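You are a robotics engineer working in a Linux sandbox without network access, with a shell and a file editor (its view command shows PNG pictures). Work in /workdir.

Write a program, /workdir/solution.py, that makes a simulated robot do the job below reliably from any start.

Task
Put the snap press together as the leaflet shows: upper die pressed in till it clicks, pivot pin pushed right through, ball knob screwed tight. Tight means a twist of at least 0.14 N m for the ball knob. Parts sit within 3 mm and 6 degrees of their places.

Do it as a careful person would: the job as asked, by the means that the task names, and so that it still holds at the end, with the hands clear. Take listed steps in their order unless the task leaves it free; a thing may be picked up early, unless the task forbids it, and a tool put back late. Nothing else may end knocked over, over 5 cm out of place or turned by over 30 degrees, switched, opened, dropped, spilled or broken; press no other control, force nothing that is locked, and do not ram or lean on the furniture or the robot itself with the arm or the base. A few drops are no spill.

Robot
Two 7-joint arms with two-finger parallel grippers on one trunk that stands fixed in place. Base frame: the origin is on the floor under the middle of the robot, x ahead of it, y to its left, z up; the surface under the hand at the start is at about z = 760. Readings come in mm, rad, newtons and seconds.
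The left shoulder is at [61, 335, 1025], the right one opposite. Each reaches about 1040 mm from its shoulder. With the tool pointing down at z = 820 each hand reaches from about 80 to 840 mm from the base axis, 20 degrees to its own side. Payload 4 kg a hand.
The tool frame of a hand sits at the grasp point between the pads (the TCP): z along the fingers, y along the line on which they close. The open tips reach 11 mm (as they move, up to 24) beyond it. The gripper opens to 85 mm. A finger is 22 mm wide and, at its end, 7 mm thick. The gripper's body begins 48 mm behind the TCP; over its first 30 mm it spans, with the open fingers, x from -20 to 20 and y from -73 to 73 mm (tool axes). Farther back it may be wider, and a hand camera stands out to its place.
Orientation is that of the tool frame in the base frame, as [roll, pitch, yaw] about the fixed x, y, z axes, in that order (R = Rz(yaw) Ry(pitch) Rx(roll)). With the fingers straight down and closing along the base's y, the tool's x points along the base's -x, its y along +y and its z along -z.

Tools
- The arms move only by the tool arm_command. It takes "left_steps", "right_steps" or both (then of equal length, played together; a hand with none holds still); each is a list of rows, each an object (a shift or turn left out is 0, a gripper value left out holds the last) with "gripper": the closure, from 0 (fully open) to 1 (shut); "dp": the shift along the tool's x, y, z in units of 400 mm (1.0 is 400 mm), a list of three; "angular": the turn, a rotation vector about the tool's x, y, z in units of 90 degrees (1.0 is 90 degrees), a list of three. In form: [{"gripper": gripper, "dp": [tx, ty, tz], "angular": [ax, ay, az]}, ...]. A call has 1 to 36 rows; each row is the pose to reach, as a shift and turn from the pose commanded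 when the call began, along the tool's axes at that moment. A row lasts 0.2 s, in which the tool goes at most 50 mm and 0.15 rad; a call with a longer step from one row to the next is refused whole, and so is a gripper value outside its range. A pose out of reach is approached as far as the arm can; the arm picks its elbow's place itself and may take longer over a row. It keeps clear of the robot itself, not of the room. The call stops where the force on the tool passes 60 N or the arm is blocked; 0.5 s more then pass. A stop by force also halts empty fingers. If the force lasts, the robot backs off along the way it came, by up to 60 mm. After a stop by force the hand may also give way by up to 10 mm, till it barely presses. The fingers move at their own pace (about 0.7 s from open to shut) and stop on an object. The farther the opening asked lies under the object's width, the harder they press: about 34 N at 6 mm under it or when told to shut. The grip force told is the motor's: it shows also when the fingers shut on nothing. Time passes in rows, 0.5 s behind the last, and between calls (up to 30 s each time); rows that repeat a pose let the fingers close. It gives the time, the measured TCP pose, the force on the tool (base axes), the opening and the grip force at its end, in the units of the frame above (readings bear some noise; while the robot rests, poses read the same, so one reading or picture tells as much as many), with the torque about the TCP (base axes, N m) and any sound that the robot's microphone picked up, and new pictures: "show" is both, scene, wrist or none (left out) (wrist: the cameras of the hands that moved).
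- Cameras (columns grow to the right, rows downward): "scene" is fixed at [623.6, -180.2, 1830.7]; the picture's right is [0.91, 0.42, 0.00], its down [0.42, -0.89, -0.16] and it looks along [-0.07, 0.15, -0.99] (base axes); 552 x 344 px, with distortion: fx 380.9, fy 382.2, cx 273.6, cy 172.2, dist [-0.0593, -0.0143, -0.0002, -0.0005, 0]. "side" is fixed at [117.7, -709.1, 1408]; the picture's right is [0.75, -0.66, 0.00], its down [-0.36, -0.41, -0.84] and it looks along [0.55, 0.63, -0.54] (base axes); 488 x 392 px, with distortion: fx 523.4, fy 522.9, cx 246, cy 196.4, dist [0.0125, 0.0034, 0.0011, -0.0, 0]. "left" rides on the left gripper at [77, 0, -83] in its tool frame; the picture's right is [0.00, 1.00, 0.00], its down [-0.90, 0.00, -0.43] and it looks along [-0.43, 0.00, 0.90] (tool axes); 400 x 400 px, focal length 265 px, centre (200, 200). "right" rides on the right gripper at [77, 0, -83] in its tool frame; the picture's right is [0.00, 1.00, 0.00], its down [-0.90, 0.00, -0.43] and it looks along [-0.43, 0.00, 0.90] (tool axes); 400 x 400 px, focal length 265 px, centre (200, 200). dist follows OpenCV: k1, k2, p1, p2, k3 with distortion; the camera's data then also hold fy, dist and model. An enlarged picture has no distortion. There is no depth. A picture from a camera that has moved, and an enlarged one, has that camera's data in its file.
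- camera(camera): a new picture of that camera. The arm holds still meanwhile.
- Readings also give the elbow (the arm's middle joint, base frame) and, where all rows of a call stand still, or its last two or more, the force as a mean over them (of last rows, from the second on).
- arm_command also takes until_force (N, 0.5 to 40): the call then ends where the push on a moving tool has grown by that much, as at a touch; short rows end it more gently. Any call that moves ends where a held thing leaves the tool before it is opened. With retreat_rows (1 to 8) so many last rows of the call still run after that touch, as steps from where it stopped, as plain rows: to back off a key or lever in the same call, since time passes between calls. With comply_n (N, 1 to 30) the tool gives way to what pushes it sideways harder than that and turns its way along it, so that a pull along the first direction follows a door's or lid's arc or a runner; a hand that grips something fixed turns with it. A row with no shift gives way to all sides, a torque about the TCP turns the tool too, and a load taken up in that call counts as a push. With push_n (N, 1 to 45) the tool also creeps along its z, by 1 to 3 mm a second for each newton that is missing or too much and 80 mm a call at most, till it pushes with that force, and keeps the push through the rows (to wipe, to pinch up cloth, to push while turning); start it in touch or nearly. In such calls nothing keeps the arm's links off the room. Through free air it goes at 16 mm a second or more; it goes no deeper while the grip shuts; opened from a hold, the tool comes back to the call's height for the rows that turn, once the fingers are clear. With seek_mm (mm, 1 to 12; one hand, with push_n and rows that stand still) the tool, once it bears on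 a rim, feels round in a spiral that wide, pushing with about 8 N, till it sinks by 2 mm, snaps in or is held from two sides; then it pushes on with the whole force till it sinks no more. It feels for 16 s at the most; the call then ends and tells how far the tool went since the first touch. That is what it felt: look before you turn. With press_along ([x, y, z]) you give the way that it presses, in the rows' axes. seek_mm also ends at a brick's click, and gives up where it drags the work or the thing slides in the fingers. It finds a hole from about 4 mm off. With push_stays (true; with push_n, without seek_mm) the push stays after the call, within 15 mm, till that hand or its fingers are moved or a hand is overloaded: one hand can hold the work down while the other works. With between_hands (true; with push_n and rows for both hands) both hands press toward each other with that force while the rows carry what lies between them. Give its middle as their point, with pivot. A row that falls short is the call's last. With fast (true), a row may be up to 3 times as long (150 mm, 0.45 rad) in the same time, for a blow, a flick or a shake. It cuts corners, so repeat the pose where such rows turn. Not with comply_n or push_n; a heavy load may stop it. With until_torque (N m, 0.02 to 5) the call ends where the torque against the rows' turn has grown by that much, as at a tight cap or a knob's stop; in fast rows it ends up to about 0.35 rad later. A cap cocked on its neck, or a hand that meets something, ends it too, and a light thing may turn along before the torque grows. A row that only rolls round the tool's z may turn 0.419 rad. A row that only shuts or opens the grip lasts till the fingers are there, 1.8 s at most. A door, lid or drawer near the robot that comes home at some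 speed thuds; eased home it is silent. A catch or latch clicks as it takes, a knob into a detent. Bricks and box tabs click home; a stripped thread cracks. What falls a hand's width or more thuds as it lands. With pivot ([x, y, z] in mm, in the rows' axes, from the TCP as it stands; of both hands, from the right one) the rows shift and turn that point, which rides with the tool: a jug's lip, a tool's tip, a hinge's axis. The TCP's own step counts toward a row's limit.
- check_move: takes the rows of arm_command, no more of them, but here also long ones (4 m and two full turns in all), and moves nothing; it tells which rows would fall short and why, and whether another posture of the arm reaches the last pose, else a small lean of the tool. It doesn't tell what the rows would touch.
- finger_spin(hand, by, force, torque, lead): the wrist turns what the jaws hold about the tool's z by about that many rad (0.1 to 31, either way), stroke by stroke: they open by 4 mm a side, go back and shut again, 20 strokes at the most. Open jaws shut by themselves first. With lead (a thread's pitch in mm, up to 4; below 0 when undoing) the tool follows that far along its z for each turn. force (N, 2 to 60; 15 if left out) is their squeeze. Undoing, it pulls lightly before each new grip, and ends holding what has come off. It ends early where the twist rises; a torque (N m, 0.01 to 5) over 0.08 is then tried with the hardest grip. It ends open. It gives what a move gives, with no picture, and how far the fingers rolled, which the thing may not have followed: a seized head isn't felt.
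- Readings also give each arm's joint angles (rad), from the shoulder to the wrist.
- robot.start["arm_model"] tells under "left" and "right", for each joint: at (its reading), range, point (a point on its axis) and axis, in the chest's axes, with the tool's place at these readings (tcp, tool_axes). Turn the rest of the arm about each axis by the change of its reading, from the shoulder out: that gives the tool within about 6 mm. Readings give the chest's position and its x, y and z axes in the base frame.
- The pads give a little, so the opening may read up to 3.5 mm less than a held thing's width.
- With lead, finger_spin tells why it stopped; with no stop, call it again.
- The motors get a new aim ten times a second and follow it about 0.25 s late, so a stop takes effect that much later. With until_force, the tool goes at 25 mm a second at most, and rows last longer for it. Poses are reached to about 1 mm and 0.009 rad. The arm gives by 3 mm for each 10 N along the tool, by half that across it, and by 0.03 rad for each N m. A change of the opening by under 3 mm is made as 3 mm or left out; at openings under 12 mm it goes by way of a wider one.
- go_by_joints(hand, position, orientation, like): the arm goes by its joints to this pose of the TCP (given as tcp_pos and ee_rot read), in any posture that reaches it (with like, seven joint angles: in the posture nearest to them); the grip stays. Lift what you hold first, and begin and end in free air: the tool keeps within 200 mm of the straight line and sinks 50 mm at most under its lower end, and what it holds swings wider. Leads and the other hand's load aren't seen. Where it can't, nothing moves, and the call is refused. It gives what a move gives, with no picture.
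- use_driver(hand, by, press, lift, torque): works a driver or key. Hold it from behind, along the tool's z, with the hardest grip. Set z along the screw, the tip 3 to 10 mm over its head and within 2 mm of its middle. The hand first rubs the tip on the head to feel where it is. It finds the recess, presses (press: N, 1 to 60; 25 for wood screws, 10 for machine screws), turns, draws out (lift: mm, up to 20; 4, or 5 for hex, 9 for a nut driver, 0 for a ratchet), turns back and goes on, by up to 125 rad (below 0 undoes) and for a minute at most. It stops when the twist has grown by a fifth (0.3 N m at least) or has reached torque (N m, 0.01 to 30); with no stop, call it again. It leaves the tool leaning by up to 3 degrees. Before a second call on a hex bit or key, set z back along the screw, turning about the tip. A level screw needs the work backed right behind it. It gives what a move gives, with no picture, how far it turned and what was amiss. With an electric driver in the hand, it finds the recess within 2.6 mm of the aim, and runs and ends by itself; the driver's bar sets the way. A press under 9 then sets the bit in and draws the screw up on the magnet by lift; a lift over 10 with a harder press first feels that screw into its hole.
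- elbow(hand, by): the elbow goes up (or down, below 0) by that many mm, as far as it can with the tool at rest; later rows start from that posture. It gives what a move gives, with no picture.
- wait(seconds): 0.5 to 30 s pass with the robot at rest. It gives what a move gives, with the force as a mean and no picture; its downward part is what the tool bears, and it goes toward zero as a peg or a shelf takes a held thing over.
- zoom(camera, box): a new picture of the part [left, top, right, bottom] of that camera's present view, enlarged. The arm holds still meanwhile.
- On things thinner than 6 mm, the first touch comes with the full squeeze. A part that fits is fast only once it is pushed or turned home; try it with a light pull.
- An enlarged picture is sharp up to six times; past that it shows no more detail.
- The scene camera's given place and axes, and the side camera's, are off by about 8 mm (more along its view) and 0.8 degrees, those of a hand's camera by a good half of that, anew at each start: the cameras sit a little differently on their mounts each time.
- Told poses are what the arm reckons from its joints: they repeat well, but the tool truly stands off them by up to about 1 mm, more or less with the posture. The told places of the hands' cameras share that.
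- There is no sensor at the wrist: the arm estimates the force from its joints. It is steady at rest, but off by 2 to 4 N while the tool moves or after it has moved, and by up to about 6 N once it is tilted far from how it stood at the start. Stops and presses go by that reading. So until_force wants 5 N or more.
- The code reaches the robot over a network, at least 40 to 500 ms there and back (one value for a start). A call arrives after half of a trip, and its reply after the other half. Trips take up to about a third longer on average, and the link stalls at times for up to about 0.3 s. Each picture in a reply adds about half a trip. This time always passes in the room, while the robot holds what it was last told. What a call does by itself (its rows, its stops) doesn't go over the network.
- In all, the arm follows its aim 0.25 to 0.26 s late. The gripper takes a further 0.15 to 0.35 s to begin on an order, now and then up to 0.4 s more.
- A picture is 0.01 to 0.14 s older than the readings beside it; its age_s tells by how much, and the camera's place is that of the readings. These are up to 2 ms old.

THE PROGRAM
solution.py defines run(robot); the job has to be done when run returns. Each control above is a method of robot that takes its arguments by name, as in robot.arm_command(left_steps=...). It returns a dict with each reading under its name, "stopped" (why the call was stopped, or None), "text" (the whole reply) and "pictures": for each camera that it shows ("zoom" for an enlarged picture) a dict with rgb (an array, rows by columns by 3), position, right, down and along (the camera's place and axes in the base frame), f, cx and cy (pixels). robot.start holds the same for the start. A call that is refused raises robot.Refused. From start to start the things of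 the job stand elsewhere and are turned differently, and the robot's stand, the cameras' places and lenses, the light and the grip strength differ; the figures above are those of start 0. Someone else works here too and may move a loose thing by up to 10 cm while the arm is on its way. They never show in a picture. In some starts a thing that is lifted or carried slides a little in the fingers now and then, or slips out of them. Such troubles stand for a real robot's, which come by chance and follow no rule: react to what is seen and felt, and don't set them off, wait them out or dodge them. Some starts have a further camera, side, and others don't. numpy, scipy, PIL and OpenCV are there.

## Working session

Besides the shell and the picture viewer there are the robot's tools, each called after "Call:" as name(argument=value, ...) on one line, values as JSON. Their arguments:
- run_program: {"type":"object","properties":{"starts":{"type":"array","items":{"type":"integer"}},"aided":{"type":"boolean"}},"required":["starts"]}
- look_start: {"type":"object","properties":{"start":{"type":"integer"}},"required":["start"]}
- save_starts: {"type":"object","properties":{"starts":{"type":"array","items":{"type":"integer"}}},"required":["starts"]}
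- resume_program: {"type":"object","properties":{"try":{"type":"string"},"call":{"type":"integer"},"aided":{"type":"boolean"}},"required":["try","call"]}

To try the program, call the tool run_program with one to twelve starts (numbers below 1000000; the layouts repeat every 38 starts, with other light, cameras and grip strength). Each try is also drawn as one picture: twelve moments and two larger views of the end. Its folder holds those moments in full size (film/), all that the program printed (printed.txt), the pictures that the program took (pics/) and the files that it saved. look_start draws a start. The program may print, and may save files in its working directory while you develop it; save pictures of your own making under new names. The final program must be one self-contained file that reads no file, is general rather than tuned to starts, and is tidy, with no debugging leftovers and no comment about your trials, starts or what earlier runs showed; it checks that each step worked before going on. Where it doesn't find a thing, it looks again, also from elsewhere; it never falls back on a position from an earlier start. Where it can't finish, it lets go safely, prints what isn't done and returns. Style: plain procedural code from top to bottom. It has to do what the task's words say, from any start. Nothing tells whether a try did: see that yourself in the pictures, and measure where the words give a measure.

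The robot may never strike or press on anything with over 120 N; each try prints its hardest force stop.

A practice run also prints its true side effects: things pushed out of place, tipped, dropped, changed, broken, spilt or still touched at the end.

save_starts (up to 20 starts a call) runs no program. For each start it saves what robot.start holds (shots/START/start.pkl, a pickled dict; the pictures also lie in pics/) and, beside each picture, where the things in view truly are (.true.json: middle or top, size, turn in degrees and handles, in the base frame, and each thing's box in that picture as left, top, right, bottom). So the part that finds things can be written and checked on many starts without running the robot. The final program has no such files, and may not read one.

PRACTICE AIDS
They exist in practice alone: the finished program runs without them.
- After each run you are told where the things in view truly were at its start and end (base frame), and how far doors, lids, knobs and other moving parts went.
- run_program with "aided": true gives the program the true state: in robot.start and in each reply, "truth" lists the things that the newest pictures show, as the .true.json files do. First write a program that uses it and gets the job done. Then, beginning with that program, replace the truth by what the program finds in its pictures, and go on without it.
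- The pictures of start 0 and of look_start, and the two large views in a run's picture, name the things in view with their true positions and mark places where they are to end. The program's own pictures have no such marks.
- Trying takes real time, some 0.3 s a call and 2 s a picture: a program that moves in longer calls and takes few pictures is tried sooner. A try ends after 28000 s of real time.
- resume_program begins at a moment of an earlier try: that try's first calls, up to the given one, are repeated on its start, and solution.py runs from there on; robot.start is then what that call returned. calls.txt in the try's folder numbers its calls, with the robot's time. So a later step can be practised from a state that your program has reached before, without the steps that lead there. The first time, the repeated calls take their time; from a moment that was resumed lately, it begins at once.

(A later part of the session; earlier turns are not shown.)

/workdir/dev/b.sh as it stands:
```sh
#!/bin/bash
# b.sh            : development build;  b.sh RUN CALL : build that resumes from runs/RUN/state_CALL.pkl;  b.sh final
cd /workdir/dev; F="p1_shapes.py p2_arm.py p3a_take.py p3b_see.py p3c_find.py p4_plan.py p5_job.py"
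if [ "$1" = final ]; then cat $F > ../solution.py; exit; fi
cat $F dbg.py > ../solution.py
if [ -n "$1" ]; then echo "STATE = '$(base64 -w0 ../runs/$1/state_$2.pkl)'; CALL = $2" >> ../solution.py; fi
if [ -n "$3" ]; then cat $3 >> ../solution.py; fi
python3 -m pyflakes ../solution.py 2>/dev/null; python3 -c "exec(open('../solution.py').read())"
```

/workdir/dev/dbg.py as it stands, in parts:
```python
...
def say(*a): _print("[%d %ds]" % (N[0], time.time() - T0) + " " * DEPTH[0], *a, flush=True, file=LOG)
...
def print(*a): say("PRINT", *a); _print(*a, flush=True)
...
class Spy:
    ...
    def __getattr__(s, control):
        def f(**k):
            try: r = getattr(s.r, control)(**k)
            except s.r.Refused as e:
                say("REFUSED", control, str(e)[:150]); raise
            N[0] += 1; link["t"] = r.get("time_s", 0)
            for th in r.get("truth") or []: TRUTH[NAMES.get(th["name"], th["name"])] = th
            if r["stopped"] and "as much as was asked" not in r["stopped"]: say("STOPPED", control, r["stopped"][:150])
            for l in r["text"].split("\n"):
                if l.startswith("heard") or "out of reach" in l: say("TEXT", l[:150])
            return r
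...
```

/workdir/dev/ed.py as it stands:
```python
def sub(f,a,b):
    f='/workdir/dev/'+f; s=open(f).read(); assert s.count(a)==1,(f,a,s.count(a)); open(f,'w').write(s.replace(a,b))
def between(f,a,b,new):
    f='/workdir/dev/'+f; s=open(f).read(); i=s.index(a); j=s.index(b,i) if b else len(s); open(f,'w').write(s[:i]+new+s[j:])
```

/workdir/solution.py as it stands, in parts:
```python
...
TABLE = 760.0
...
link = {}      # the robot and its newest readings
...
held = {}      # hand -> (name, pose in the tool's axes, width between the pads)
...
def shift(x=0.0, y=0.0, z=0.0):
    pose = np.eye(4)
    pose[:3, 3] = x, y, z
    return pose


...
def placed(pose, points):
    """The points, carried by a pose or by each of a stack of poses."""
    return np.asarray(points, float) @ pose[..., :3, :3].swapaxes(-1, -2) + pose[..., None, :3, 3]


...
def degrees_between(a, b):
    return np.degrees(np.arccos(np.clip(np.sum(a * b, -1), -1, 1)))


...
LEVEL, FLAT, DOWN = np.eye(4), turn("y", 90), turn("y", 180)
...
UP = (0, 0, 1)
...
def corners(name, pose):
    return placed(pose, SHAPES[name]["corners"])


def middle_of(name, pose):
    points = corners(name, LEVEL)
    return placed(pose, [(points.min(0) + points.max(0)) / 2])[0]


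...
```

View /workdir/runs/054_start28/film.png

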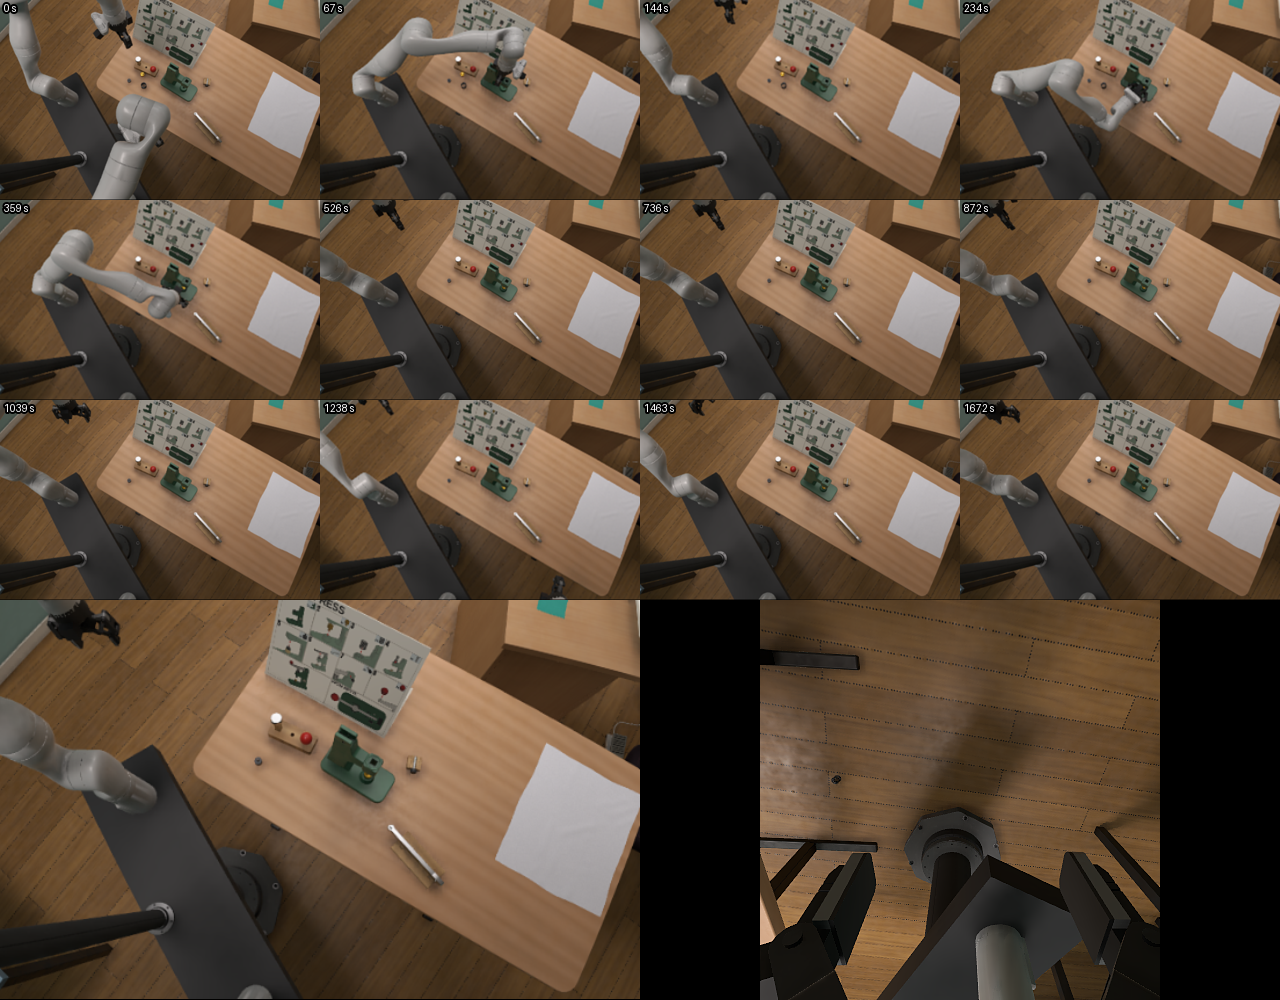

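View /workdir/runs/054_start32/film.png

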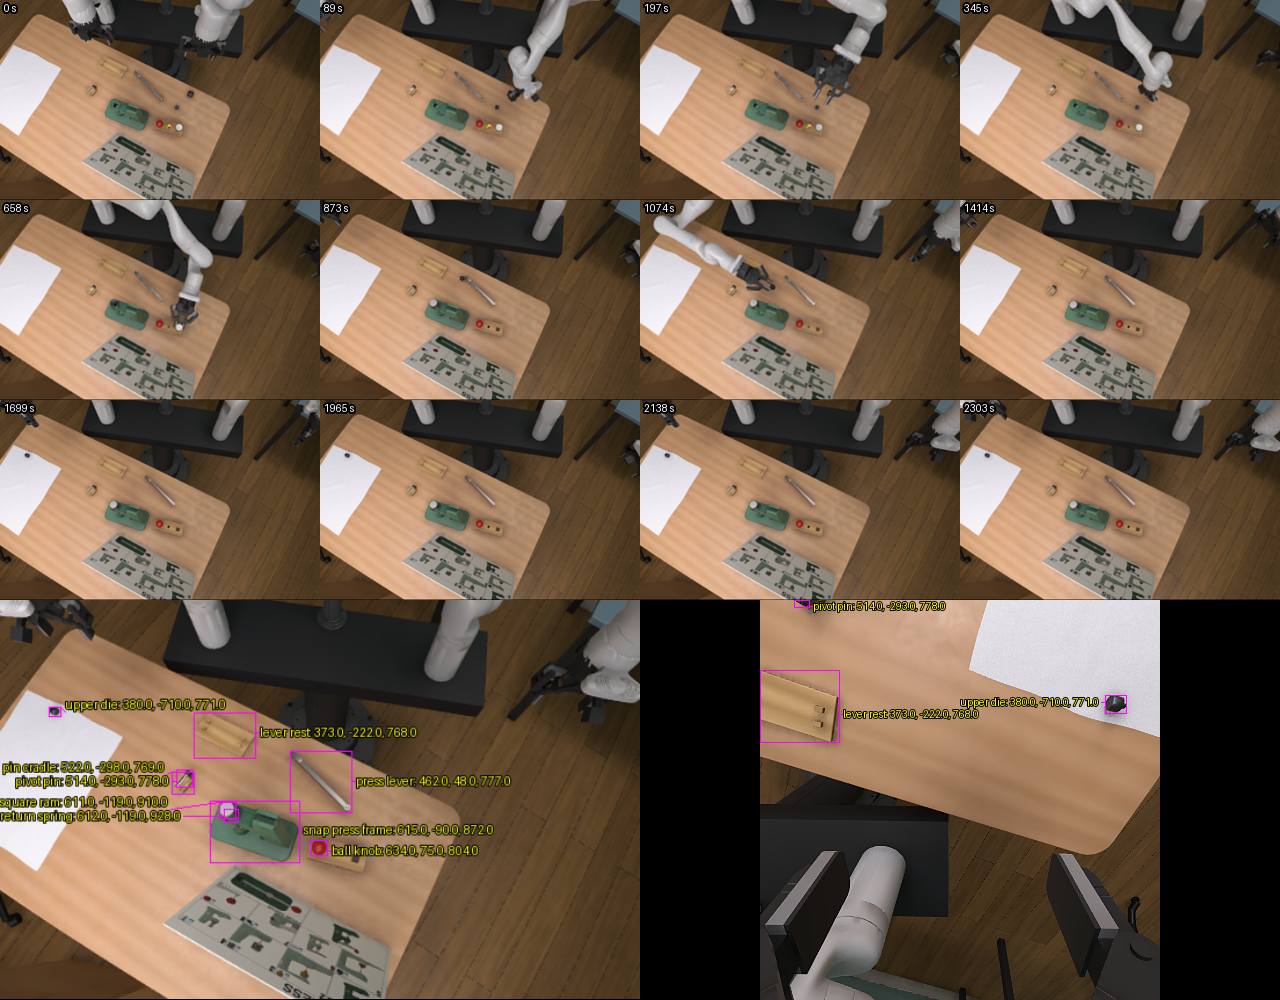

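```bash
cd /workdir/runs; cat > ../dev/cs.py <<'E'
import sys,itertools
L=[l.split() for l in open(sys.argv[1]+'/calls.txt') if l[0].isdigit()]; a,b=int(sys.argv[2]),int(sys.argv[3]); out=[]
for k,g in itertools.groupby([l for l in L if a<=int(l[0])<=b],key=lambda l:l[3]):
    g=list(g); out.append('%s%s@%s(%ds)'%({'arm_command':'A','go_by_joints':'J','zoom':'z','camera':'CAM'}.get(k,k),len(g) if len(g)>1 else '',g[0][0],float(g[0][1])))
print(' '.join(out))
E
head -3 054_start28/calls.txt; python3 ../dev/cs.py 054_start28 130 260; echo; python3 ../dev/cs.py 054_start32 400 900
```

```text
1 2.0 s go_by_joints
2 4.1 s go_by_joints
3 6.6 s go_by_joints
J@130(266s) A@131(268s) z@132(269s) J2@133(271s) z@135(275s) J4@136(278s) z@140(283s) J4@141(288s) A@145(297s) J4@146(298s) z@150(306s) A11@151(308s) J8@162(324s) A@170(338s) CAM@171(338s) z5@172(339s) J2@177(345s) z@179(348s) J2@180(351s) z@182(355s) J@183(359s) z@184(359s) J5@185(362s) z@190(371s) J2@191(374s) z@193(378s) J2@194(381s) z@196(383s) J@197(387s) z@198(387s) J3@199(392s) CAM@202(397s) z5@203(397s) J2@208(402s) z@210(405s) J3@211(407s) z@214(411s) J13@215(413s) z@228(435s) J11@229(440s) z@240(460s) J2@241(463s) z@243(465s) J6@244(468s) z@250(479s) J2@251(485s) z@253(490s) J2@254(492s) z@256(494s) J2@257(496s) z@259(498s) J@260(501s)

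J3@400(685s) z@403(688s) J@404(694s) z@405(694s) J4@406(697s) z@410(703s) A14@411(705s) z@425(724s) A3@426(726s) z@429(729s) J6@430(731s) A@436(742s) z@437(742s) J12@438(745s) z@450(765s) J@451(770s) z@452(770s) A@453(774s) J2@454(779s) z@456(783s) A7@457(785s) J7@464(797s) A@471(808s) J5@472(811s) z2@477(819s) A14@479(821s) J4@493(839s) A@497(846s) J8@498(850s) A@506(864s) J4@507(866s) A@511(872s) CAM@512(872s) z8@513(873s) J2@521(882s) z@523(885s) J4@524(887s) z@528(895s) J2@529(900s) z@531(904s) J6@532(907s) z@538(917s) J4@539(919s) z@543(924s) J2@544(926s) z@546(928s) J4@547(932s) z@551(942s) J3@552(948s) A@555(954s) J4@556(957s) z@560(964s) A12@561(965s) J20@573(981s) A@593(1010s) J9@594(1012s) z2@603(1027s) A15@605(1030s) J8@620(1047s) A@628(1063s) J10@629(1066s) A@639(1084s) J3@640(1086s) z@643(1091s) J6@644(1093s) z@650(1105s) J6@651(1107s) z@657(1117s) A@658(1120s) J5@659(1124s) A57@664(1137s) J9@721(1210s) A@730(1230s) z@731(1230s) J6@732(1232s) z@738(1243s) J5@739(1245s) z@744(1254s) A@745(1257s) J6@746(1260s) A25@752(1272s) J2@777(1306s) A@779(1309s) z@780(1309s) J7@781(1312s) z@788(1326s) J9@789(1327s) z@798(1342s) A@799(1345s) J8@800(1347s) A13@808(1362s) J7@821(1384s) A@828(1398s) J16@829(1399s) CAM@845(1413s) z8@846(1414s) J4@854(1418s) z@858(1424s) J2@859(1428s) z@861(1430s) J2@862(1434s) z@864(1438s) J3@865(1442s) z@868(1446s) J10@869(1450s) A@879(1479s) CAM@880(1479s) z8@881(1480s) J4@889(1485s) z@893(1490s) J@894(1495s) z@895(1495s) J@896(1498s) z@897(1499s) J3@898(1501s)
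```

```bash
cd /workdir/dev; python3 - <<'E'
import sys; sys.path.insert(0,'.')
from ed import *
sub('dbg.py','''            for l in r["text"].split("\\n"):''','''            for h, (nm, car, w) in held.items():
                if h + "_tcp_pos" in r:
                    T = shift(*r[h + "_tcp_pos"]); T[:3, :3] = Rotation.from_euler("xyz", r[h + "_ee_rot"]).as_matrix(); P = T @ car
                    lost = r[h + "_opening"] < max(w - 5, 3)
                    if control == "go_by_joints" or lost:
                        say("  LOST" if lost else "  carry", control[:2], h[0], nm, middle_of(nm, P)[:2].round(), "h%d" % (placed(P, corners(nm, LEVEL))[:, 2].min() - TABLE), "tilt %d" % degrees_between(P[:3, 2], UP), "t%.1f" % link["t"], "o%.1f" % r[h + "_opening"], (r["stopped"] or "")[:60])
            for l in r["text"].split("\\n"):''')
E
cat > x20.py <<'E'

_locate = locate
def locate(name):
    try: _locate(name)
    except Setback: say("GIVE UP"); raise SystemExit
_steps = steps_left
steps_left = lambda done: [s for s in _steps(done) if s in ("bearings", "lower die", "spring", "ram", "upper die")]
E
./b.sh; cat x20.py >> ../solution.py; cat p3b_see.py | sed -n '1,150p'
```

```text
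# ---------------------------------------------------------------- finding things by colour

def laid(name, tilt, lift=0.0):
    """The thing tilted so, with its middle over the origin and its lowest point at lift."""
    points = placed(tilt, np.vstack([piece["points"] for piece in SHAPES[name]["solids"]]))
    low, high = points.min(0), points.max(0)
    return shift(*-(low + high)[:2] / 2, TABLE + lift - low[2]) @ tilt


# For each thing: its colour, and the ways it can rest as (tilt, height, headings to try, how unusual that is).
LOOKS = {
    "leaflet": ("print", [(LEVEL, 0, 60, 0)]),
    "frame": ("green", [(LEVEL, 1.6, 48, 0)]),
    "knob": ("red", [(LEVEL, 26, 1, 0), (LEVEL, 0, 1, 0.05)]),
    "lower die": ("brass", [(LEVEL, 10.5, 1, 0), (LEVEL, 0, 1, 0.02), (DOWN, 0, 1, 0.1), (FLAT, 0, 12, 0.1)]),
    "lever": ("steel", [(LEVEL, 8.2, 90, 0), (LEVEL, 0, 90, 0), (turn("x", 90), 0, 90, 0), (turn("x", -90), 0, 90, 0)]),
    "ram": ("steel", [(turn("z", angle), 6, 1, 0) for angle in (0, 22.5, 45, 67.5)] + [(DOWN, 0, 1, 0.2), (turn("y", 84), 0, 36, 0.1)]),
    "spring": ("dark", [(LEVEL, 0, 1, 0), (FLAT, 0, 12, 0.1)]),
    "pin": ("grey", [(FLAT, 8.7, 36, 0), (turn("y", 82), 0, 36, 0.05), (DOWN, 0, 1, 0.3)]),
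    "upper die": ("grey", [(LEVEL, 0, 1, 0), (FLAT, 0, 12, 0.1)]),
    "rest": ("beech", [(LEVEL, 0, 60, 0)]),
}
HOLDERS = ("rack", "cradle", "rest")


def ramp(value, low, high):
    return np.clip((value - low) / (high - low), 0, 1)


def colours(view):
    """How far each pixel has each colour, judged against the table's wood."""
    if "colours" not in view:
        logs = np.log(cv2.GaussianBlur(view["rgb"].astype(np.float32), (0, 0), 0.8) + 4)
        tones = np.dstack([logs[..., 0] - logs[..., 1], logs[..., 1] - logs[..., 2], logs[..., 1]])
        sample, wood = tones[::4, ::4].reshape(-1, 3), np.array([0.22, 0.22, 4.9])
        for _ in range(4):
            like = norm((sample - wood) / (0.12, 0.14, 0.8), axis=1) < 1
            wood = np.median(sample[like], axis=0) if like.mean() > 0.03 else wood
        a, b, light = cv2.split(tones - wood.astype(np.float32))
        green = np.minimum(ramp(b - a, 0.1, 0.25), ramp(-a, 0.06, 0.14))
        steel = np.minimum(ramp(-a - b, 0.18, 0.34), 1 - green)
        dark = ramp(-light, 0.35, 0.8) * ramp(-a - b, -0.25, 0) * (1 - green)
        near_green = ramp(cv2.blur(green, (len(green) // 6,) * 2), 0, 0.02)
        view["colours"] = {
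            "green": green, "steel": steel * ramp(light, -0.9, -0.45), "dark": dark,
            "grey": np.maximum(steel, dark), "red": ramp(a, 0.35, 0.6),
            "brass": ramp(b - a, 0.3, 0.55) * ramp(light, -1.3, -0.8) * ramp(a, -0.3, -0.22),
            "print": np.maximum(steel, green) * near_green, "beech": ramp(b - a, 0.03, 0.09) * ramp(light, -0.6, -0.35) * (1 - green),
            "wood": ramp(light, -0.75, -0.45) * ramp(a + b, -0.34, -0.2) * ramp(-abs(a), -0.25, -0.15)}
    return view["colours"]


def draw(size, outlines):
    mask = np.zeros(size, np.uint8)
    for spots in outlines:
        cv2.fillConvexPoly(mask, cv2.convexHull((spots.clip(-9999, 9999) * 16).astype(np.int32)), 1, shift=4)
    return mask


def grown(mask, by):
    return cv2.distanceTransform(1 - mask, cv2.DIST_L2, 3) <= by


def plan_view(view, picture, middle, reach, z, step):
    """A picture laid out on the level plane at z: rows run along y, columns along x."""
    count = 2 * int(reach / step) + 1
    offsets = (np.arange(count) - count // 2) * step
    spots = pixels(view, np.dstack(np.broadcast_arrays(middle[0] + offsets, middle[1] + offsets[:, None], z)))
    return cv2.remap(picture.astype(np.float32), spots.astype(np.float32), None, cv2.INTER_LINEAR, borderValue=0.4)


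def stencil(name, pose, eye, z, step, size):
    """Where the thing would show its colour from the eye, and a band all round it, on the plane at z."""
    def shadow(points):
        return ((eye + (points - eye) * ((z - eye[2]) / (points[:, 2:] - eye[2])))[:, :2]) / step + size // 2

    solids = [placed(pose, piece["points"]) for piece in SHAPES[name]["solids"]]
    whole = draw((size, size), [shadow(points) for points in solids])
    core = whole
    if LOOKS[name][0] == "steel":
        core = draw((size, size), [shadow(points[points[:, 2] > points[:, 2].mean() + 0.1]) for points in solids])
    return core / core.sum(), (band := grown(whole, 9 / step) & ~grown(whole, 2 / step)) / band.sum()


def table_top(view):
    """Where a wide view shows the table, but for large things of paper or cloth on it."""
    light = cv2.GaussianBlur(np.log(view["rgb"][..., 1] + np.float32(4)), (0, 0), 1.5)
    even = (np.hypot(*np.gradient(light)) < 0.025) & (colours(view)["wood"] > 0.5)
    labels = cv2.connectedComponents(cv2.erode(even.astype(np.uint8), np.ones((3, 3))))[1]
    largest = 1 + np.bincount(labels.ravel(), np.exp(4 * light.ravel()), 2)[1:].argmax()
    pixel = (eye_of(view)[2, 3] - TABLE) / view["f"]
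    large = grown((~grown((colours(view)["grey"] < 0.5).astype(np.uint8), 28 / pixel)).astype(np.uint8), 45 / pixel)
    return grown(draw(light.shape, [np.argwhere(labels == largest)[:, ::-1].reshape(-1, 2)]), 12 / pixel) & ~large


def covered(view, poses):
    """Where the view shows these things, given as (name, pose)."""
    return grown(draw(view["rgb"].shape[:2], [pixels(view, placed(pose, piece["points"])) for name, pose in poses
                                              for piece in SHAPES[name]["solids"]]), 4)


def rivals(name, poses):
    """Those of the things, as (name, pose), in whose place this one can't show. A part may rest in a holder."""
    return [(other, pose) for other, pose in poses.items() if other != name and (name in HOLDERS or other not in HOLDERS)]


def candidates(name, view, middle, reach, free):
    """The likeliest (score, pose) for each way that the thing may rest within reach of middle."""
    colour, rests = LOOKS[name]
    own, against = colours(view)[colour] * free, colours(view)[colour] * np.where(free, 1, 0.4)
    eye = eye_of(view)[:3, 3] - (*middle[:2], 0)
    found = []
    for tilt, lift, headings, unusual in rests:
        rest = laid(name, tilt, lift)
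        points = placed(rest, np.vstack([piece["points"] for piece in SHAPES[name]["solids"]]))
        z = np.quantile(points[:, 2], 1 if colour == "steel" else 0.5)
        radius = norm(points[:, :2], axis=1).max() + np.ptp(points[:, 2]) * norm(eye[:2]) / (eye[2] - points[:, 2].max()) + 12
        step = max(1, (reach + radius) / 300, np.ptp(points, axis=0).min() / 30)
        plans = [plan_view(view, picture, middle, reach + radius, z, step) for picture in (own, against)]
        best = []
        for angle in np.arange(headings) * 360 / headings:
            pose = turn("z", angle) @ rest
            core, band = stencil(name, pose, eye, z, step, 2 * int(radius / step) + 1)
            scores = (cv2.matchTemplate(plans[0], core.astype(np.float32), cv2.TM_CCORR)
                      - cv2.matchTemplate(plans[1], band.astype(np.float32), cv2.TM_CCORR))
            _, score, _, spot = cv2.minMaxLoc(scores)
            best.append((score - unusual, shift(*(middle[:2] + (np.array(spot) - len(scores) // 2) * step)) @ pose))
        first = int(np.argmax([score for score, _ in best]))
        opposite = [best[(first + headings // 2 + k) % headings] for k in (-1, 0, 1)]
        found += [best[first], max(opposite, key=lambda entry: entry[0])][:headings]
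    return sorted(found, key=lambda entry: -entry[0])


# ---------------------------------------------------------------- fitting shapes to edges

def twist(change):
    pose = spin(np.radians(change[3:]))
    pose[:3, 3] = change[:3]
    return pose


def outline(name, poses, view, spacing=5):
    """Points on those edges of the thing that this view should show, and the edges' directions there."""
    pose, eye = poses[name], eye_of(view)[:3, 3]
    loops = []
    for piece in SHAPES[name]["solids"]:
        points = placed(pose, piece["points"])
        loops.append((points[cv2.convexHull(pixels(view, points).astype(np.float32), returnPoints=False)[:, 0]], piece))
```

Call:
run_program(starts=[28,32,36], aided=true)

```text
start 28: the program ran to its end; ended at 1008 s after 568 calls; force stops 0; side effects: none; picture: runs/055_start28/film.png
truly, at the start (base frame, mm): 
truly, at the end (base frame, mm): snap press frame middle [633.0, 48.0, 872.0], turned 115.0 degrees; lower die middle [646.0, 21.0, 801.0], turned 33.0 degrees; return spring middle [646.0, 22.0, 928.0], turned 43.0 degrees; square ram middle [646.0, 21.0, 910.0], turned -65.0 degrees; press lever middle [634.0, -233.0, 785.0], turned -81.0 degrees; pivot pin middle [784.0, -22.0, 778.0], turned -44.0 degrees; upper die middle [646.0, 21.0, 860.0], turned 100.0 degrees; ball knob middle [556.0, 204.0, 804.0], turned -58.0 degrees
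ram: the ram didn't go in
The press is put together.

start 32: the program ran to its end; ended at 1132 s after 665 calls; force stops 0; side effects: none; picture: runs/055_start32/film.png
truly, at the start (base frame, mm): snap press frame middle [610.0, -91.0, 872.0], turned 78.0 degrees; lower die middle [639.0, 120.0, 786.0], turned -96.0 degrees; return spring middle [456.0, 205.0, 776.0], turned 71.0 degrees; square ram middle [643.0, 165.0, 812.0], turned -96.0 degrees; press lever middle [448.0, -12.0, 777.0], turned -128.0 degrees; pivot pin middle [514.0, -293.0, 778.0], turned -117.0 degrees; upper die middle [533.0, 147.0, 772.0], turned -83.0 degrees; ball knob middle [634.0, 76.0, 804.0], turned -96.0 degrees; lever rest middle [373.0, -222.0, 768.0], turned -108.0 degrees; pin cradle middle [522.0, -298.0, 769.0], turned -117.0 degrees; die rack middle [639.0, 120.0, 779.0], turned -96.0 degrees
truly, at the end (base frame, mm): snap press frame middle [609.0, -90.0, 872.0], turned 77.0 degrees; lower die middle [602.0, -119.0, 801.0], turned -113.0 degrees; return spring middle [603.0, -120.0, 928.0], turned 46.0 degrees; square ram middle [602.0, -119.0, 910.0], turned -103.0 degrees; press lever middle [448.0, -12.0, 777.0], turned -128.0 degrees; pivot pin middle [514.0, -293.0, 778.0], turned -117.0 degrees; upper die middle [602.0, -119.0, 860.0], turned -23.0 degrees; ball knob middle [634.0, 75.0, 804.0], turned -96.0 degrees; interfacing sheet middle [562.0, -713.0, 760.0], its own corners [[709.0, -939.0, 760.0], [806.0, -612.0, 760.0], [422.0, -494.0, 760.0], [325.0, -822.0, 761.0]], 100% lying open
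upper die: the upper die slipped out of the fingers
The press is put together.

start 36: the program ran to its end; ended at 835 s after 452 calls; force stops 0; side effects: none; picture: runs/055_start36/film.png
truly, at the start (base frame, mm): snap press frame middle [665.0, -167.0, 872.0], turned -50.0 degrees; lower die middle [747.0, 80.0, 786.0], turned -113.0 degrees; return spring middle [646.0, 226.0, 776.0], turned -165.0 degrees; square ram middle [765.0, 122.0, 812.0], turned -113.0 degrees; press lever middle [654.0, -489.0, 777.0], turned -179.0 degrees; pivot pin middle [578.0, -323.0, 778.0], turned -144.0 degrees; upper die middle [619.0, 43.0, 772.0], turned -132.0 degrees; ball knob middle [730.0, 39.0, 804.0], turned -113.0 degrees; lever rest middle [473.0, -322.0, 768.0], turned -108.0 degrees; pin cradle middle [583.0, -330.0, 769.0], turned -144.0 degrees
truly, at the end (base frame, mm): snap press frame middle [665.0, -167.0, 872.0], turned -50.0 degrees; lower die middle [646.0, -145.0, 801.0], turned -131.0 degrees; return spring middle [647.0, -145.0, 928.0], turned 115.0 degrees; square ram middle [646.0, -144.0, 910.0], turned -140.0 degrees; press lever middle [654.0, -489.0, 777.0], turned -179.0 degrees; pivot pin middle [578.0, -323.0, 778.0], turned -144.0 degrees; upper die middle [646.0, -144.0, 860.0], turned 22.0 degrees; ball knob middle [730.0, 38.0, 804.0], turned -113.0 degrees; lever rest middle [473.0, -322.0, 768.0], turned -108.0 degrees; pin cradle middle [583.0, -330.0, 769.0], turned -144.0 degrees
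upper die: the upper die slipped out of the fingers
The press is put together.
```

```bash
cd /workdir/runs; for n in 28 32 36; do echo "#### $n"; grep -E "=====|carry|LOST|PRINT|grip |plan |hand_over|put_down|examine|novelties" 055_start$n/log.txt | sed -E 's/^\[[0-9]+ [0-9]+s\] *//; s/ +/ /g; s/truth.*//' | awk '/^carry/{printf "%s/%s ", $(NF-4), $(NF-2); next} {print "\n" $0}' | grep -v '^$' | cut -c1-260; done
```

```text
#### 28
===== lower die
examine lower die [490. 216. 775.] True
plan left body slope 27 cost 1.0 19
grip left lower die 32.0 -> 23.7 [ 2.9 -0.4 -1.3]
h66/0 h55/0 h42/0 h30/0 h48/0 h70/0 h44/0 h44/0 h44/0 h44/0 h44/0 h44/0 h44/0 h44/0 h44/0 
===== spring
examine spring [465. 158. 776.] True
plan right top slope 70 cost 0.5 14
grip right spring 39.5 -> 30.7 [0.9 0.6 0.5]
h135/0 h199/0 h218/0 h239/0 h260/0 h278/0 h247/0 h213/0 h162/0 h162/0 h161/0 h162/0 h161/0 h161/0 h161/0 h161/0 h161/0 h161/0 h161/0 h161/0 h161/0 h161/0 h161/0 h161/0 
===== ram
examine ram [510. 281. 812.] True
plan right shank slope 30 cost 0.6 54
grip right ram 24.7 -> 16.1 [ 0. -0.1 -2.5]
h53/1 h37/0 h32/1 h29/1 h29/1 h34/0 h70/2 h112/2 h161/2 h217/0 h190/0 h190/0 h190/0 h190/0 h190/0 h190/0 h190/0 h191/0 h191/0 h191/0 h191/0 h191/0 h191/0 h191/0 h191/0 h189/0 h189/0 h189/0 h189/0 h189/0 h189/0 h189/0 
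PRINT ram: the ram didn't go in
===== recover
h204/4 h189/9 h173/13 h158/18 h144/22 h130/27 h105/35 h84/42 h67/49 h57/55 h53/59 h70/58 h87/57 h104/57 h122/57 h142/57 h163/58 h182/58 h203/59 h203/59 h203/59 h203/59 h203/59 h203/59 h203/59 h203/59 h203/59 h203/59 h203/59 h203/59 h203/59 h203/59 h203/59 h203
===== ram
h203/59 h203/59 h192/59 h186/59 h183/61 h184/63 h188/66 h190/67 h194/69 h199/70 h203/72 h208/74 h214/76 h201/59 h198/50 h197/41 h198/31 h201/21 h208/10 h218/0 h189/0 h189/0 h189/0 h189/0 h189/0 h189/0 h189/0 h189/0 h189/0 h189/0 h189/0 h189/0 h189/0 h189/0 h18
===== upper die
examine upper die [407. 230. 772.] True
plan left stem slope 89 cost 7.0 12
grip left upper die 16.9 -> 7.5 [ 0.6 -0.1 0.7]
hand_over left [493. 184. 873.]
h58/31 h74/46 h84/52 h94/57 h92/63 h92/68 h93/78 h92/78 h93/78 h93/78 h93/78 h93/78 h93/78 h93/78 
grip right upper die 30.7 -> 21.3 [0.1 0.7 0.7]
h90/75 h90/75 h61/75 h51/73 h77/69 h136/62 h84/70 h52/71 h37/56 h52/43 h76/29 h107/14 h123/7 h138/0 h111/0 h81/0 h73/0 h73/0 h73/0 h73/0 h73/0 h73/0 h73/0 h73/0 h73/0 h73/0 h73/0 h73/0 h73/0 h73/0 h73/0 h73/0 h73/0 h73/0 h72/0 h74/0 h74/0 h74/0 h74/0 
PRINT The press is put together.
#### 32
===== lower die
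examine lower die [636. 121. 775.] True
plan right body slope 28 cost 2.5 9
grip right lower die 32.4 -> 23.5 [-2.2 0.3 -1. ]
h72/0 h60/0 h51/2 h51/2 h57/2 h70/0 h46/0 h46/0 h49/0 h50/0 h50/0 h50/0 h50/0 h50/0 h50/0 h50/0 h50/0 h50/0 h50/0 h50/0 h50/0 h50/0 h50/0 h50/0 h50/0 h45/0 h45/0 h45/0 h45/0 h45/0 h45/0 h45/0 h45/0 h45/0 h45/0 h45/0 h45/0 h45/0 h45/0 h45/0 h45/0 h45/0 h45/0 h4
===== spring
examine spring [454. 205. 776.] True
plan right top slope 89 cost 0.1 14
grip right spring 39.6 -> 30.7 [-1. -1. 0.1]
h52/0 h33/0 h72/0 h93/1 h117/2 h143/2 h170/2 h191/1 h217/0 h162/0 h162/0 h162/0 h162/0 h161/0 h161/0 h161/0 h162/0 h162/0 h162/0 h162/0 h162/0 h161/0 h161/0 h161/0 
===== ram
examine ram [642. 165. 812.] True
plan right shank slope 29 cost 0.2 56
grip right ram 24.0 -> 16.1 [-0.8 -0.6 -1.1]
h64/0 h42/0 h31/0 h28/1 h30/1 h36/0 h79/0 h123/0 h169/0 h218/0 h190/0 h190/0 h190/0 h190/0 h190/0 h190/0 h190/0 h190/0 h190/0 h190/0 h190/0 h190/0 h189/0 h189/0 h189/0 h189/0 h189/0 h189/0 h189/0 h189/0 h189/0 h189/0 
===== upper die
examine upper die [532. 147. 772.] True
plan left stem slope 89 cost 6.6 12
grip left upper die 16.1 -> 7.9 [0.4 0. 0.8]
hand_over left [552. 155. 860.]
h25/25 h30/49 h63/49 h63/49 h63/49 h63/49 h63/49 h63/49 h63/49 h63/49 
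grip right upper die 30.5 -> 21.6 [-1.7 -1. 0. ]
h62/50 h62/50 h134/50 h114/56 h98/62 h84/68 h71/73 h51/81 h41/85 h39/85 h42/83 h59/74 h46/63 h55/45 h67/34 h80/23 h96/11 
LOST go r upper die [ 607. -278.] h110 tilt 0 t803.3 o0.0 stopped (right hand): the held thing left the tool; the comm
PRINT upper die: the upper die slipped out of the fingers
===== recover
===== upper die
examine upper die [ 607. -278. 772.] False
novelties [array([ 551., -379.]), array([641., 167.]), array([637., 122.])]
examine upper die [ 551. -379. 772.] True
plan right body slope 40 cost 3.2 12
grip right upper die 31.2 -> 21.6 [-1.1 -1.3 -0.7]
h62/129 h75/125 h89/119 h103/112 h135/95 h168/77 h148/75 h130/73 h113/70 h99/66 h86/63 h80/60 h77/57 h80/53 h42/53 h25/51 h27/49 h36/47 h51/44 h75/40 h78/29 h95/22 h122/22 h158/29 h125/22 h105/14 h101/10 h100/6 h102/3 h108/0 h73/0 h81/0 h74/0 h74/0 h74/0 h74/0
PRINT The press is put together.
#### 36
===== lower die
examine lower die [747. 80. 786.] True
plan left body slope 19 cost 2.9 6
grip left lower die 32.8 -> 23.5 [ 1.6 -1.2 -0.2]
h44/0 h39/0 h51/0 h62/0 h46/0 h46/0 h46/0 h46/0 h46/0 h46/0 h46/0 h46/0 h46/0 h46/0 h46/0 h46/0 h46/0 h46/0 h46/0 
===== spring
examine spring [647. 224. 776.] True
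plan left top slope 70 cost 0.6 12
grip left spring 40.0 -> 30.4 [ 1.6 -0.6 0.7]
h58/0 h45/0 h83/1 h103/1 h122/2 h145/2 h166/1 h189/0 h214/0 h161/0 h161/0 h161/0 h161/0 h161/0 h161/0 h161/0 h161/0 h161/0 h161/0 h161/0 
===== ram
examine ram [765. 120. 813.] True
plan left shank slope 30 cost 1.3 49
grip left ram 24.9 -> 15.9 [ 0.5 -0.5 -0.3]
h55/0 h53/0 h53/0 h85/1 h122/2 h166/1 h218/0 h188/0 h188/0 h188/0 h188/0 h188/0 h188/0 h188/0 h188/0 h188/0 h188/0 h188/0 h188/0 h188/0 
===== upper die
examine upper die [620. 42. 772.] True
plan left stem slope 89 cost 7.6 12
grip left upper die 16.8 -> 7.5 [ 3.3 -0.8 0.4]
LOST ar l upper die [620. 43.] h53 tilt 0 t597.4 o0.0 stopped in row 6 (left hand): the held thing left the tool; 
PRINT upper die: the upper die slipped out of the fingers
===== recover
===== upper die
examine upper die [620. 43. 772.] True
plan left body slope 80 cost 3.3 32
grip left upper die 30.7 -> 21.5 [ 2.7 -3.3 -0.3]
h97/91 h53/82 h31/71 h36/44 h70/19 h88/9 h107/0 h70/4 h54/6 h88/0 h81/0 h74/0 h76/0 h81/0 h74/0 h74/0 h74/0 h74/0 h74/0 h74/0 h74/0 h74/0 h74/0 h75/0 h75/0 h75/0 h75/0 
PRINT The press is put together.
```

```bash
cd /workdir/runs; python3 ../dev/cs.py 054_start31 135 230; echo; python3 ../dev/cs.py 054_start33 135 250; echo;  python3 ../dev/cs.py 054_start37 150 480; cat ../dev/mj.py
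```

```text
z@135(267s) J2@136(271s) z@138(275s) A@139(278s) J4@140(282s) z@144(291s) A10@145(293s) J4@155(306s) A@159(314s) CAM@160(314s) z5@161(314s) J4@166(318s) z@170(323s) J2@171(326s) z@173(329s) J@174(332s) z@175(332s) J4@176(334s) z@180(343s) J10@181(346s) z@191(362s) J2@192(365s) z@194(367s) J2@195(372s) A@197(376s) J5@198(378s) z@203(385s) A10@204(387s) J4@214(399s) A@218(405s) J4@219(407s) z@223(412s) J7@224(414s)

A2@135(280s) z@137(282s) J5@138(284s) A@143(299s) z@144(299s) J2@145(302s) z@147(305s) J@148(310s) z@149(310s) A@150(313s) J2@151(317s) z@153(321s) A6@154(323s) J2@160(334s) A@162(338s) CAM@163(338s) z5@164(338s) J2@169(343s) z@171(345s) J2@172(349s) z@174(352s) J2@175(355s) z@177(357s) J5@178(360s) z@183(372s) J4@184(374s) z@188(380s) J3@189(383s) z@192(387s) J10@193(390s) z@203(407s) J@204(411s) z@205(411s) A@206(415s) J5@207(419s) z@212(431s) A7@213(432s) J7@220(444s) A@227(454s) J7@228(457s) z@235(469s) J9@236(471s) z@245(487s) J5@246(489s)

z@150(290s) J2@151(294s) A@153(298s) J5@154(300s) z@159(309s) A10@160(310s) J12@170(323s) A@182(338s) J4@183(341s) z@187(348s) J3@188(351s) z@191(357s) J4@192(360s) z@196(368s) A16@197(370s) z@213(386s) J3@214(387s) A@217(394s) z@218(394s) J6@219(396s) z@225(406s) J2@226(408s) z@228(410s) A@229(415s) J5@230(417s) z@235(426s) A8@236(427s) J19@244(439s) A@263(468s) J3@264(471s) z@267(476s) J3@268(478s) z@271(483s) J2@272(487s) z@274(489s) A2@275(490s) J23@277(495s) CAM@300(522s) z8@301(523s) J3@309(527s) z@312(532s) J4@313(535s) z@317(542s) J@318(545s) z@319(545s) J2@320(547s) z@322(550s) J26@323(553s) A@349(588s) J8@350(590s) z@358(604s) J4@359(606s) z@363(614s) J2@364(617s) z@366(620s) A13@367(621s) z@380(637s) A3@381(638s) z@384(642s) J7@385(643s) A@392(657s) J2@393(660s) z@395(663s) J6@396(666s) z@402(678s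) J3@403(681s) z@406(686s) A@407(690s) J7@408(692s) z@415(706s) A10@416(707s) J7@426(721s) A@433(732s) J7@434(735s) z2@441(747s) A12@443(749s) J2@455(765s) A@457(770s) J23@458(774s)
import sys,cv2,numpy as np
# mj.py width cols files... -> /tmp/a.png
W,cols=int(sys.argv[1]),int(sys.argv[2]); ims=[cv2.imread(f) for f in sys.argv[3:]]
ims=[cv2.resize(i,(W,int(i.shape[0]*W/i.shape[1])),interpolation=cv2.INTER_AREA) for i in ims]
H=max(i.shape[0] for i in ims); ims=[cv2.copyMakeBorder(i,0,H-i.shape[0],0,0,0) for i in ims]
while len(ims)%cols: ims.append(ims[0]*0)
cv2.imwrite('/tmp/a.png',np.vstack([np.hstack(ims[i:i+cols]) for i in range(0,len(ims),cols)]))
```

```bash
cd /workdir/runs; A=054_start31/pics; B=054_start33/pics; C=054_start37/pics; python3 ../dev/mj.py 320 5 $A/138_zoom.png $A/144_zoom.png $A/191_zoom.png $A/194_zoom.png $A/203_zoom.png $B/149_zoom.png $B/153_zoom.png $B/203_zoom.png $B/205_zoom.png $B/212_zoom.png $C/213_zoom.png $C/217_zoom.png $C/218_zoom.png $C/267_zoom.png $C/271_zoom.png 2>/dev/null || python3 ../dev/mj.py 320 5 $A/138_zoom.png $A/144_zoom.png $A/191_zoom.png $A/194_zoom.png $A/203_zoom.png $B/149_zoom.png $B/153_zoom.png $B/203_zoom.png $B/205_zoom.png $B/212_zoom.png $C/213_zoom.png $C/218_zoom.png $C/267_zoom.png $C/271_zoom.png $C/274_zoom.png
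```

```text
[ WARN:0@0.006] global loadsave.cpp:275 findDecoder imread_('054_start31/pics/138_zoom.png'): can't open/read file: check file path/integrity
[ WARN:0@0.006] global loadsave.cpp:275 findDecoder imread_('054_start31/pics/144_zoom.png'): can't open/read file: check file path/integrity
[ WARN:0@0.021] global loadsave.cpp:275 findDecoder imread_('054_start33/pics/149_zoom.png'): can't open/read file: check file path/integrity
[ WARN:0@0.021] global loadsave.cpp:275 findDecoder imread_('054_start33/pics/153_zoom.png'): can't open/read file: check file path/integrity
[ WARN:0@0.025] global loadsave.cpp:275 findDecoder imread_('054_start33/pics/205_zoom.png'): can't open/read file: check file path/integrity
[ WARN:0@0.025] global loadsave.cpp:275 findDecoder imread_('054_start33/pics/212_zoom.png'): can't open/read file: check file path/integrity
[ WARN:0@0.025] global loadsave.cpp:275 findDecoder imread_('054_start37/pics/213_zoom.png'): can't open/read file: check file path/integrity
[ WARN:0@0.025] global loadsave.cpp:275 findDecoder imread_('054_start37/pics/218_zoom.png'): can't open/read file: check file path/integrity
[ WARN:0@0.025] global loadsave.cpp:275 findDecoder imread_('054_start37/pics/267_zoom.png'): can't open/read file: check file path/integrity
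[ WARN:0@0.025] global loadsave.cpp:275 findDecoder imread_('054_start37/pics/271_zoom.png'): can't open/read file: check file path/integrity
[ WARN:0@0.025] global loadsave.cpp:275 findDecoder imread_('054_start37/pics/274_zoom.png'): can't open/read file: check file path/integrity
Traceback (most recent call last):
  File "/workdir/runs/../dev/mj.py", line 4, in <module>
    ims=[cv2.resize(i,(W,int(i.shape[0]*W/i.shape[1])),interpolation=cv2.INTER_AREA) for i in ims]
                             ^^^^^^^
AttributeError: 'NoneType' object has no attribute 'shape'
```

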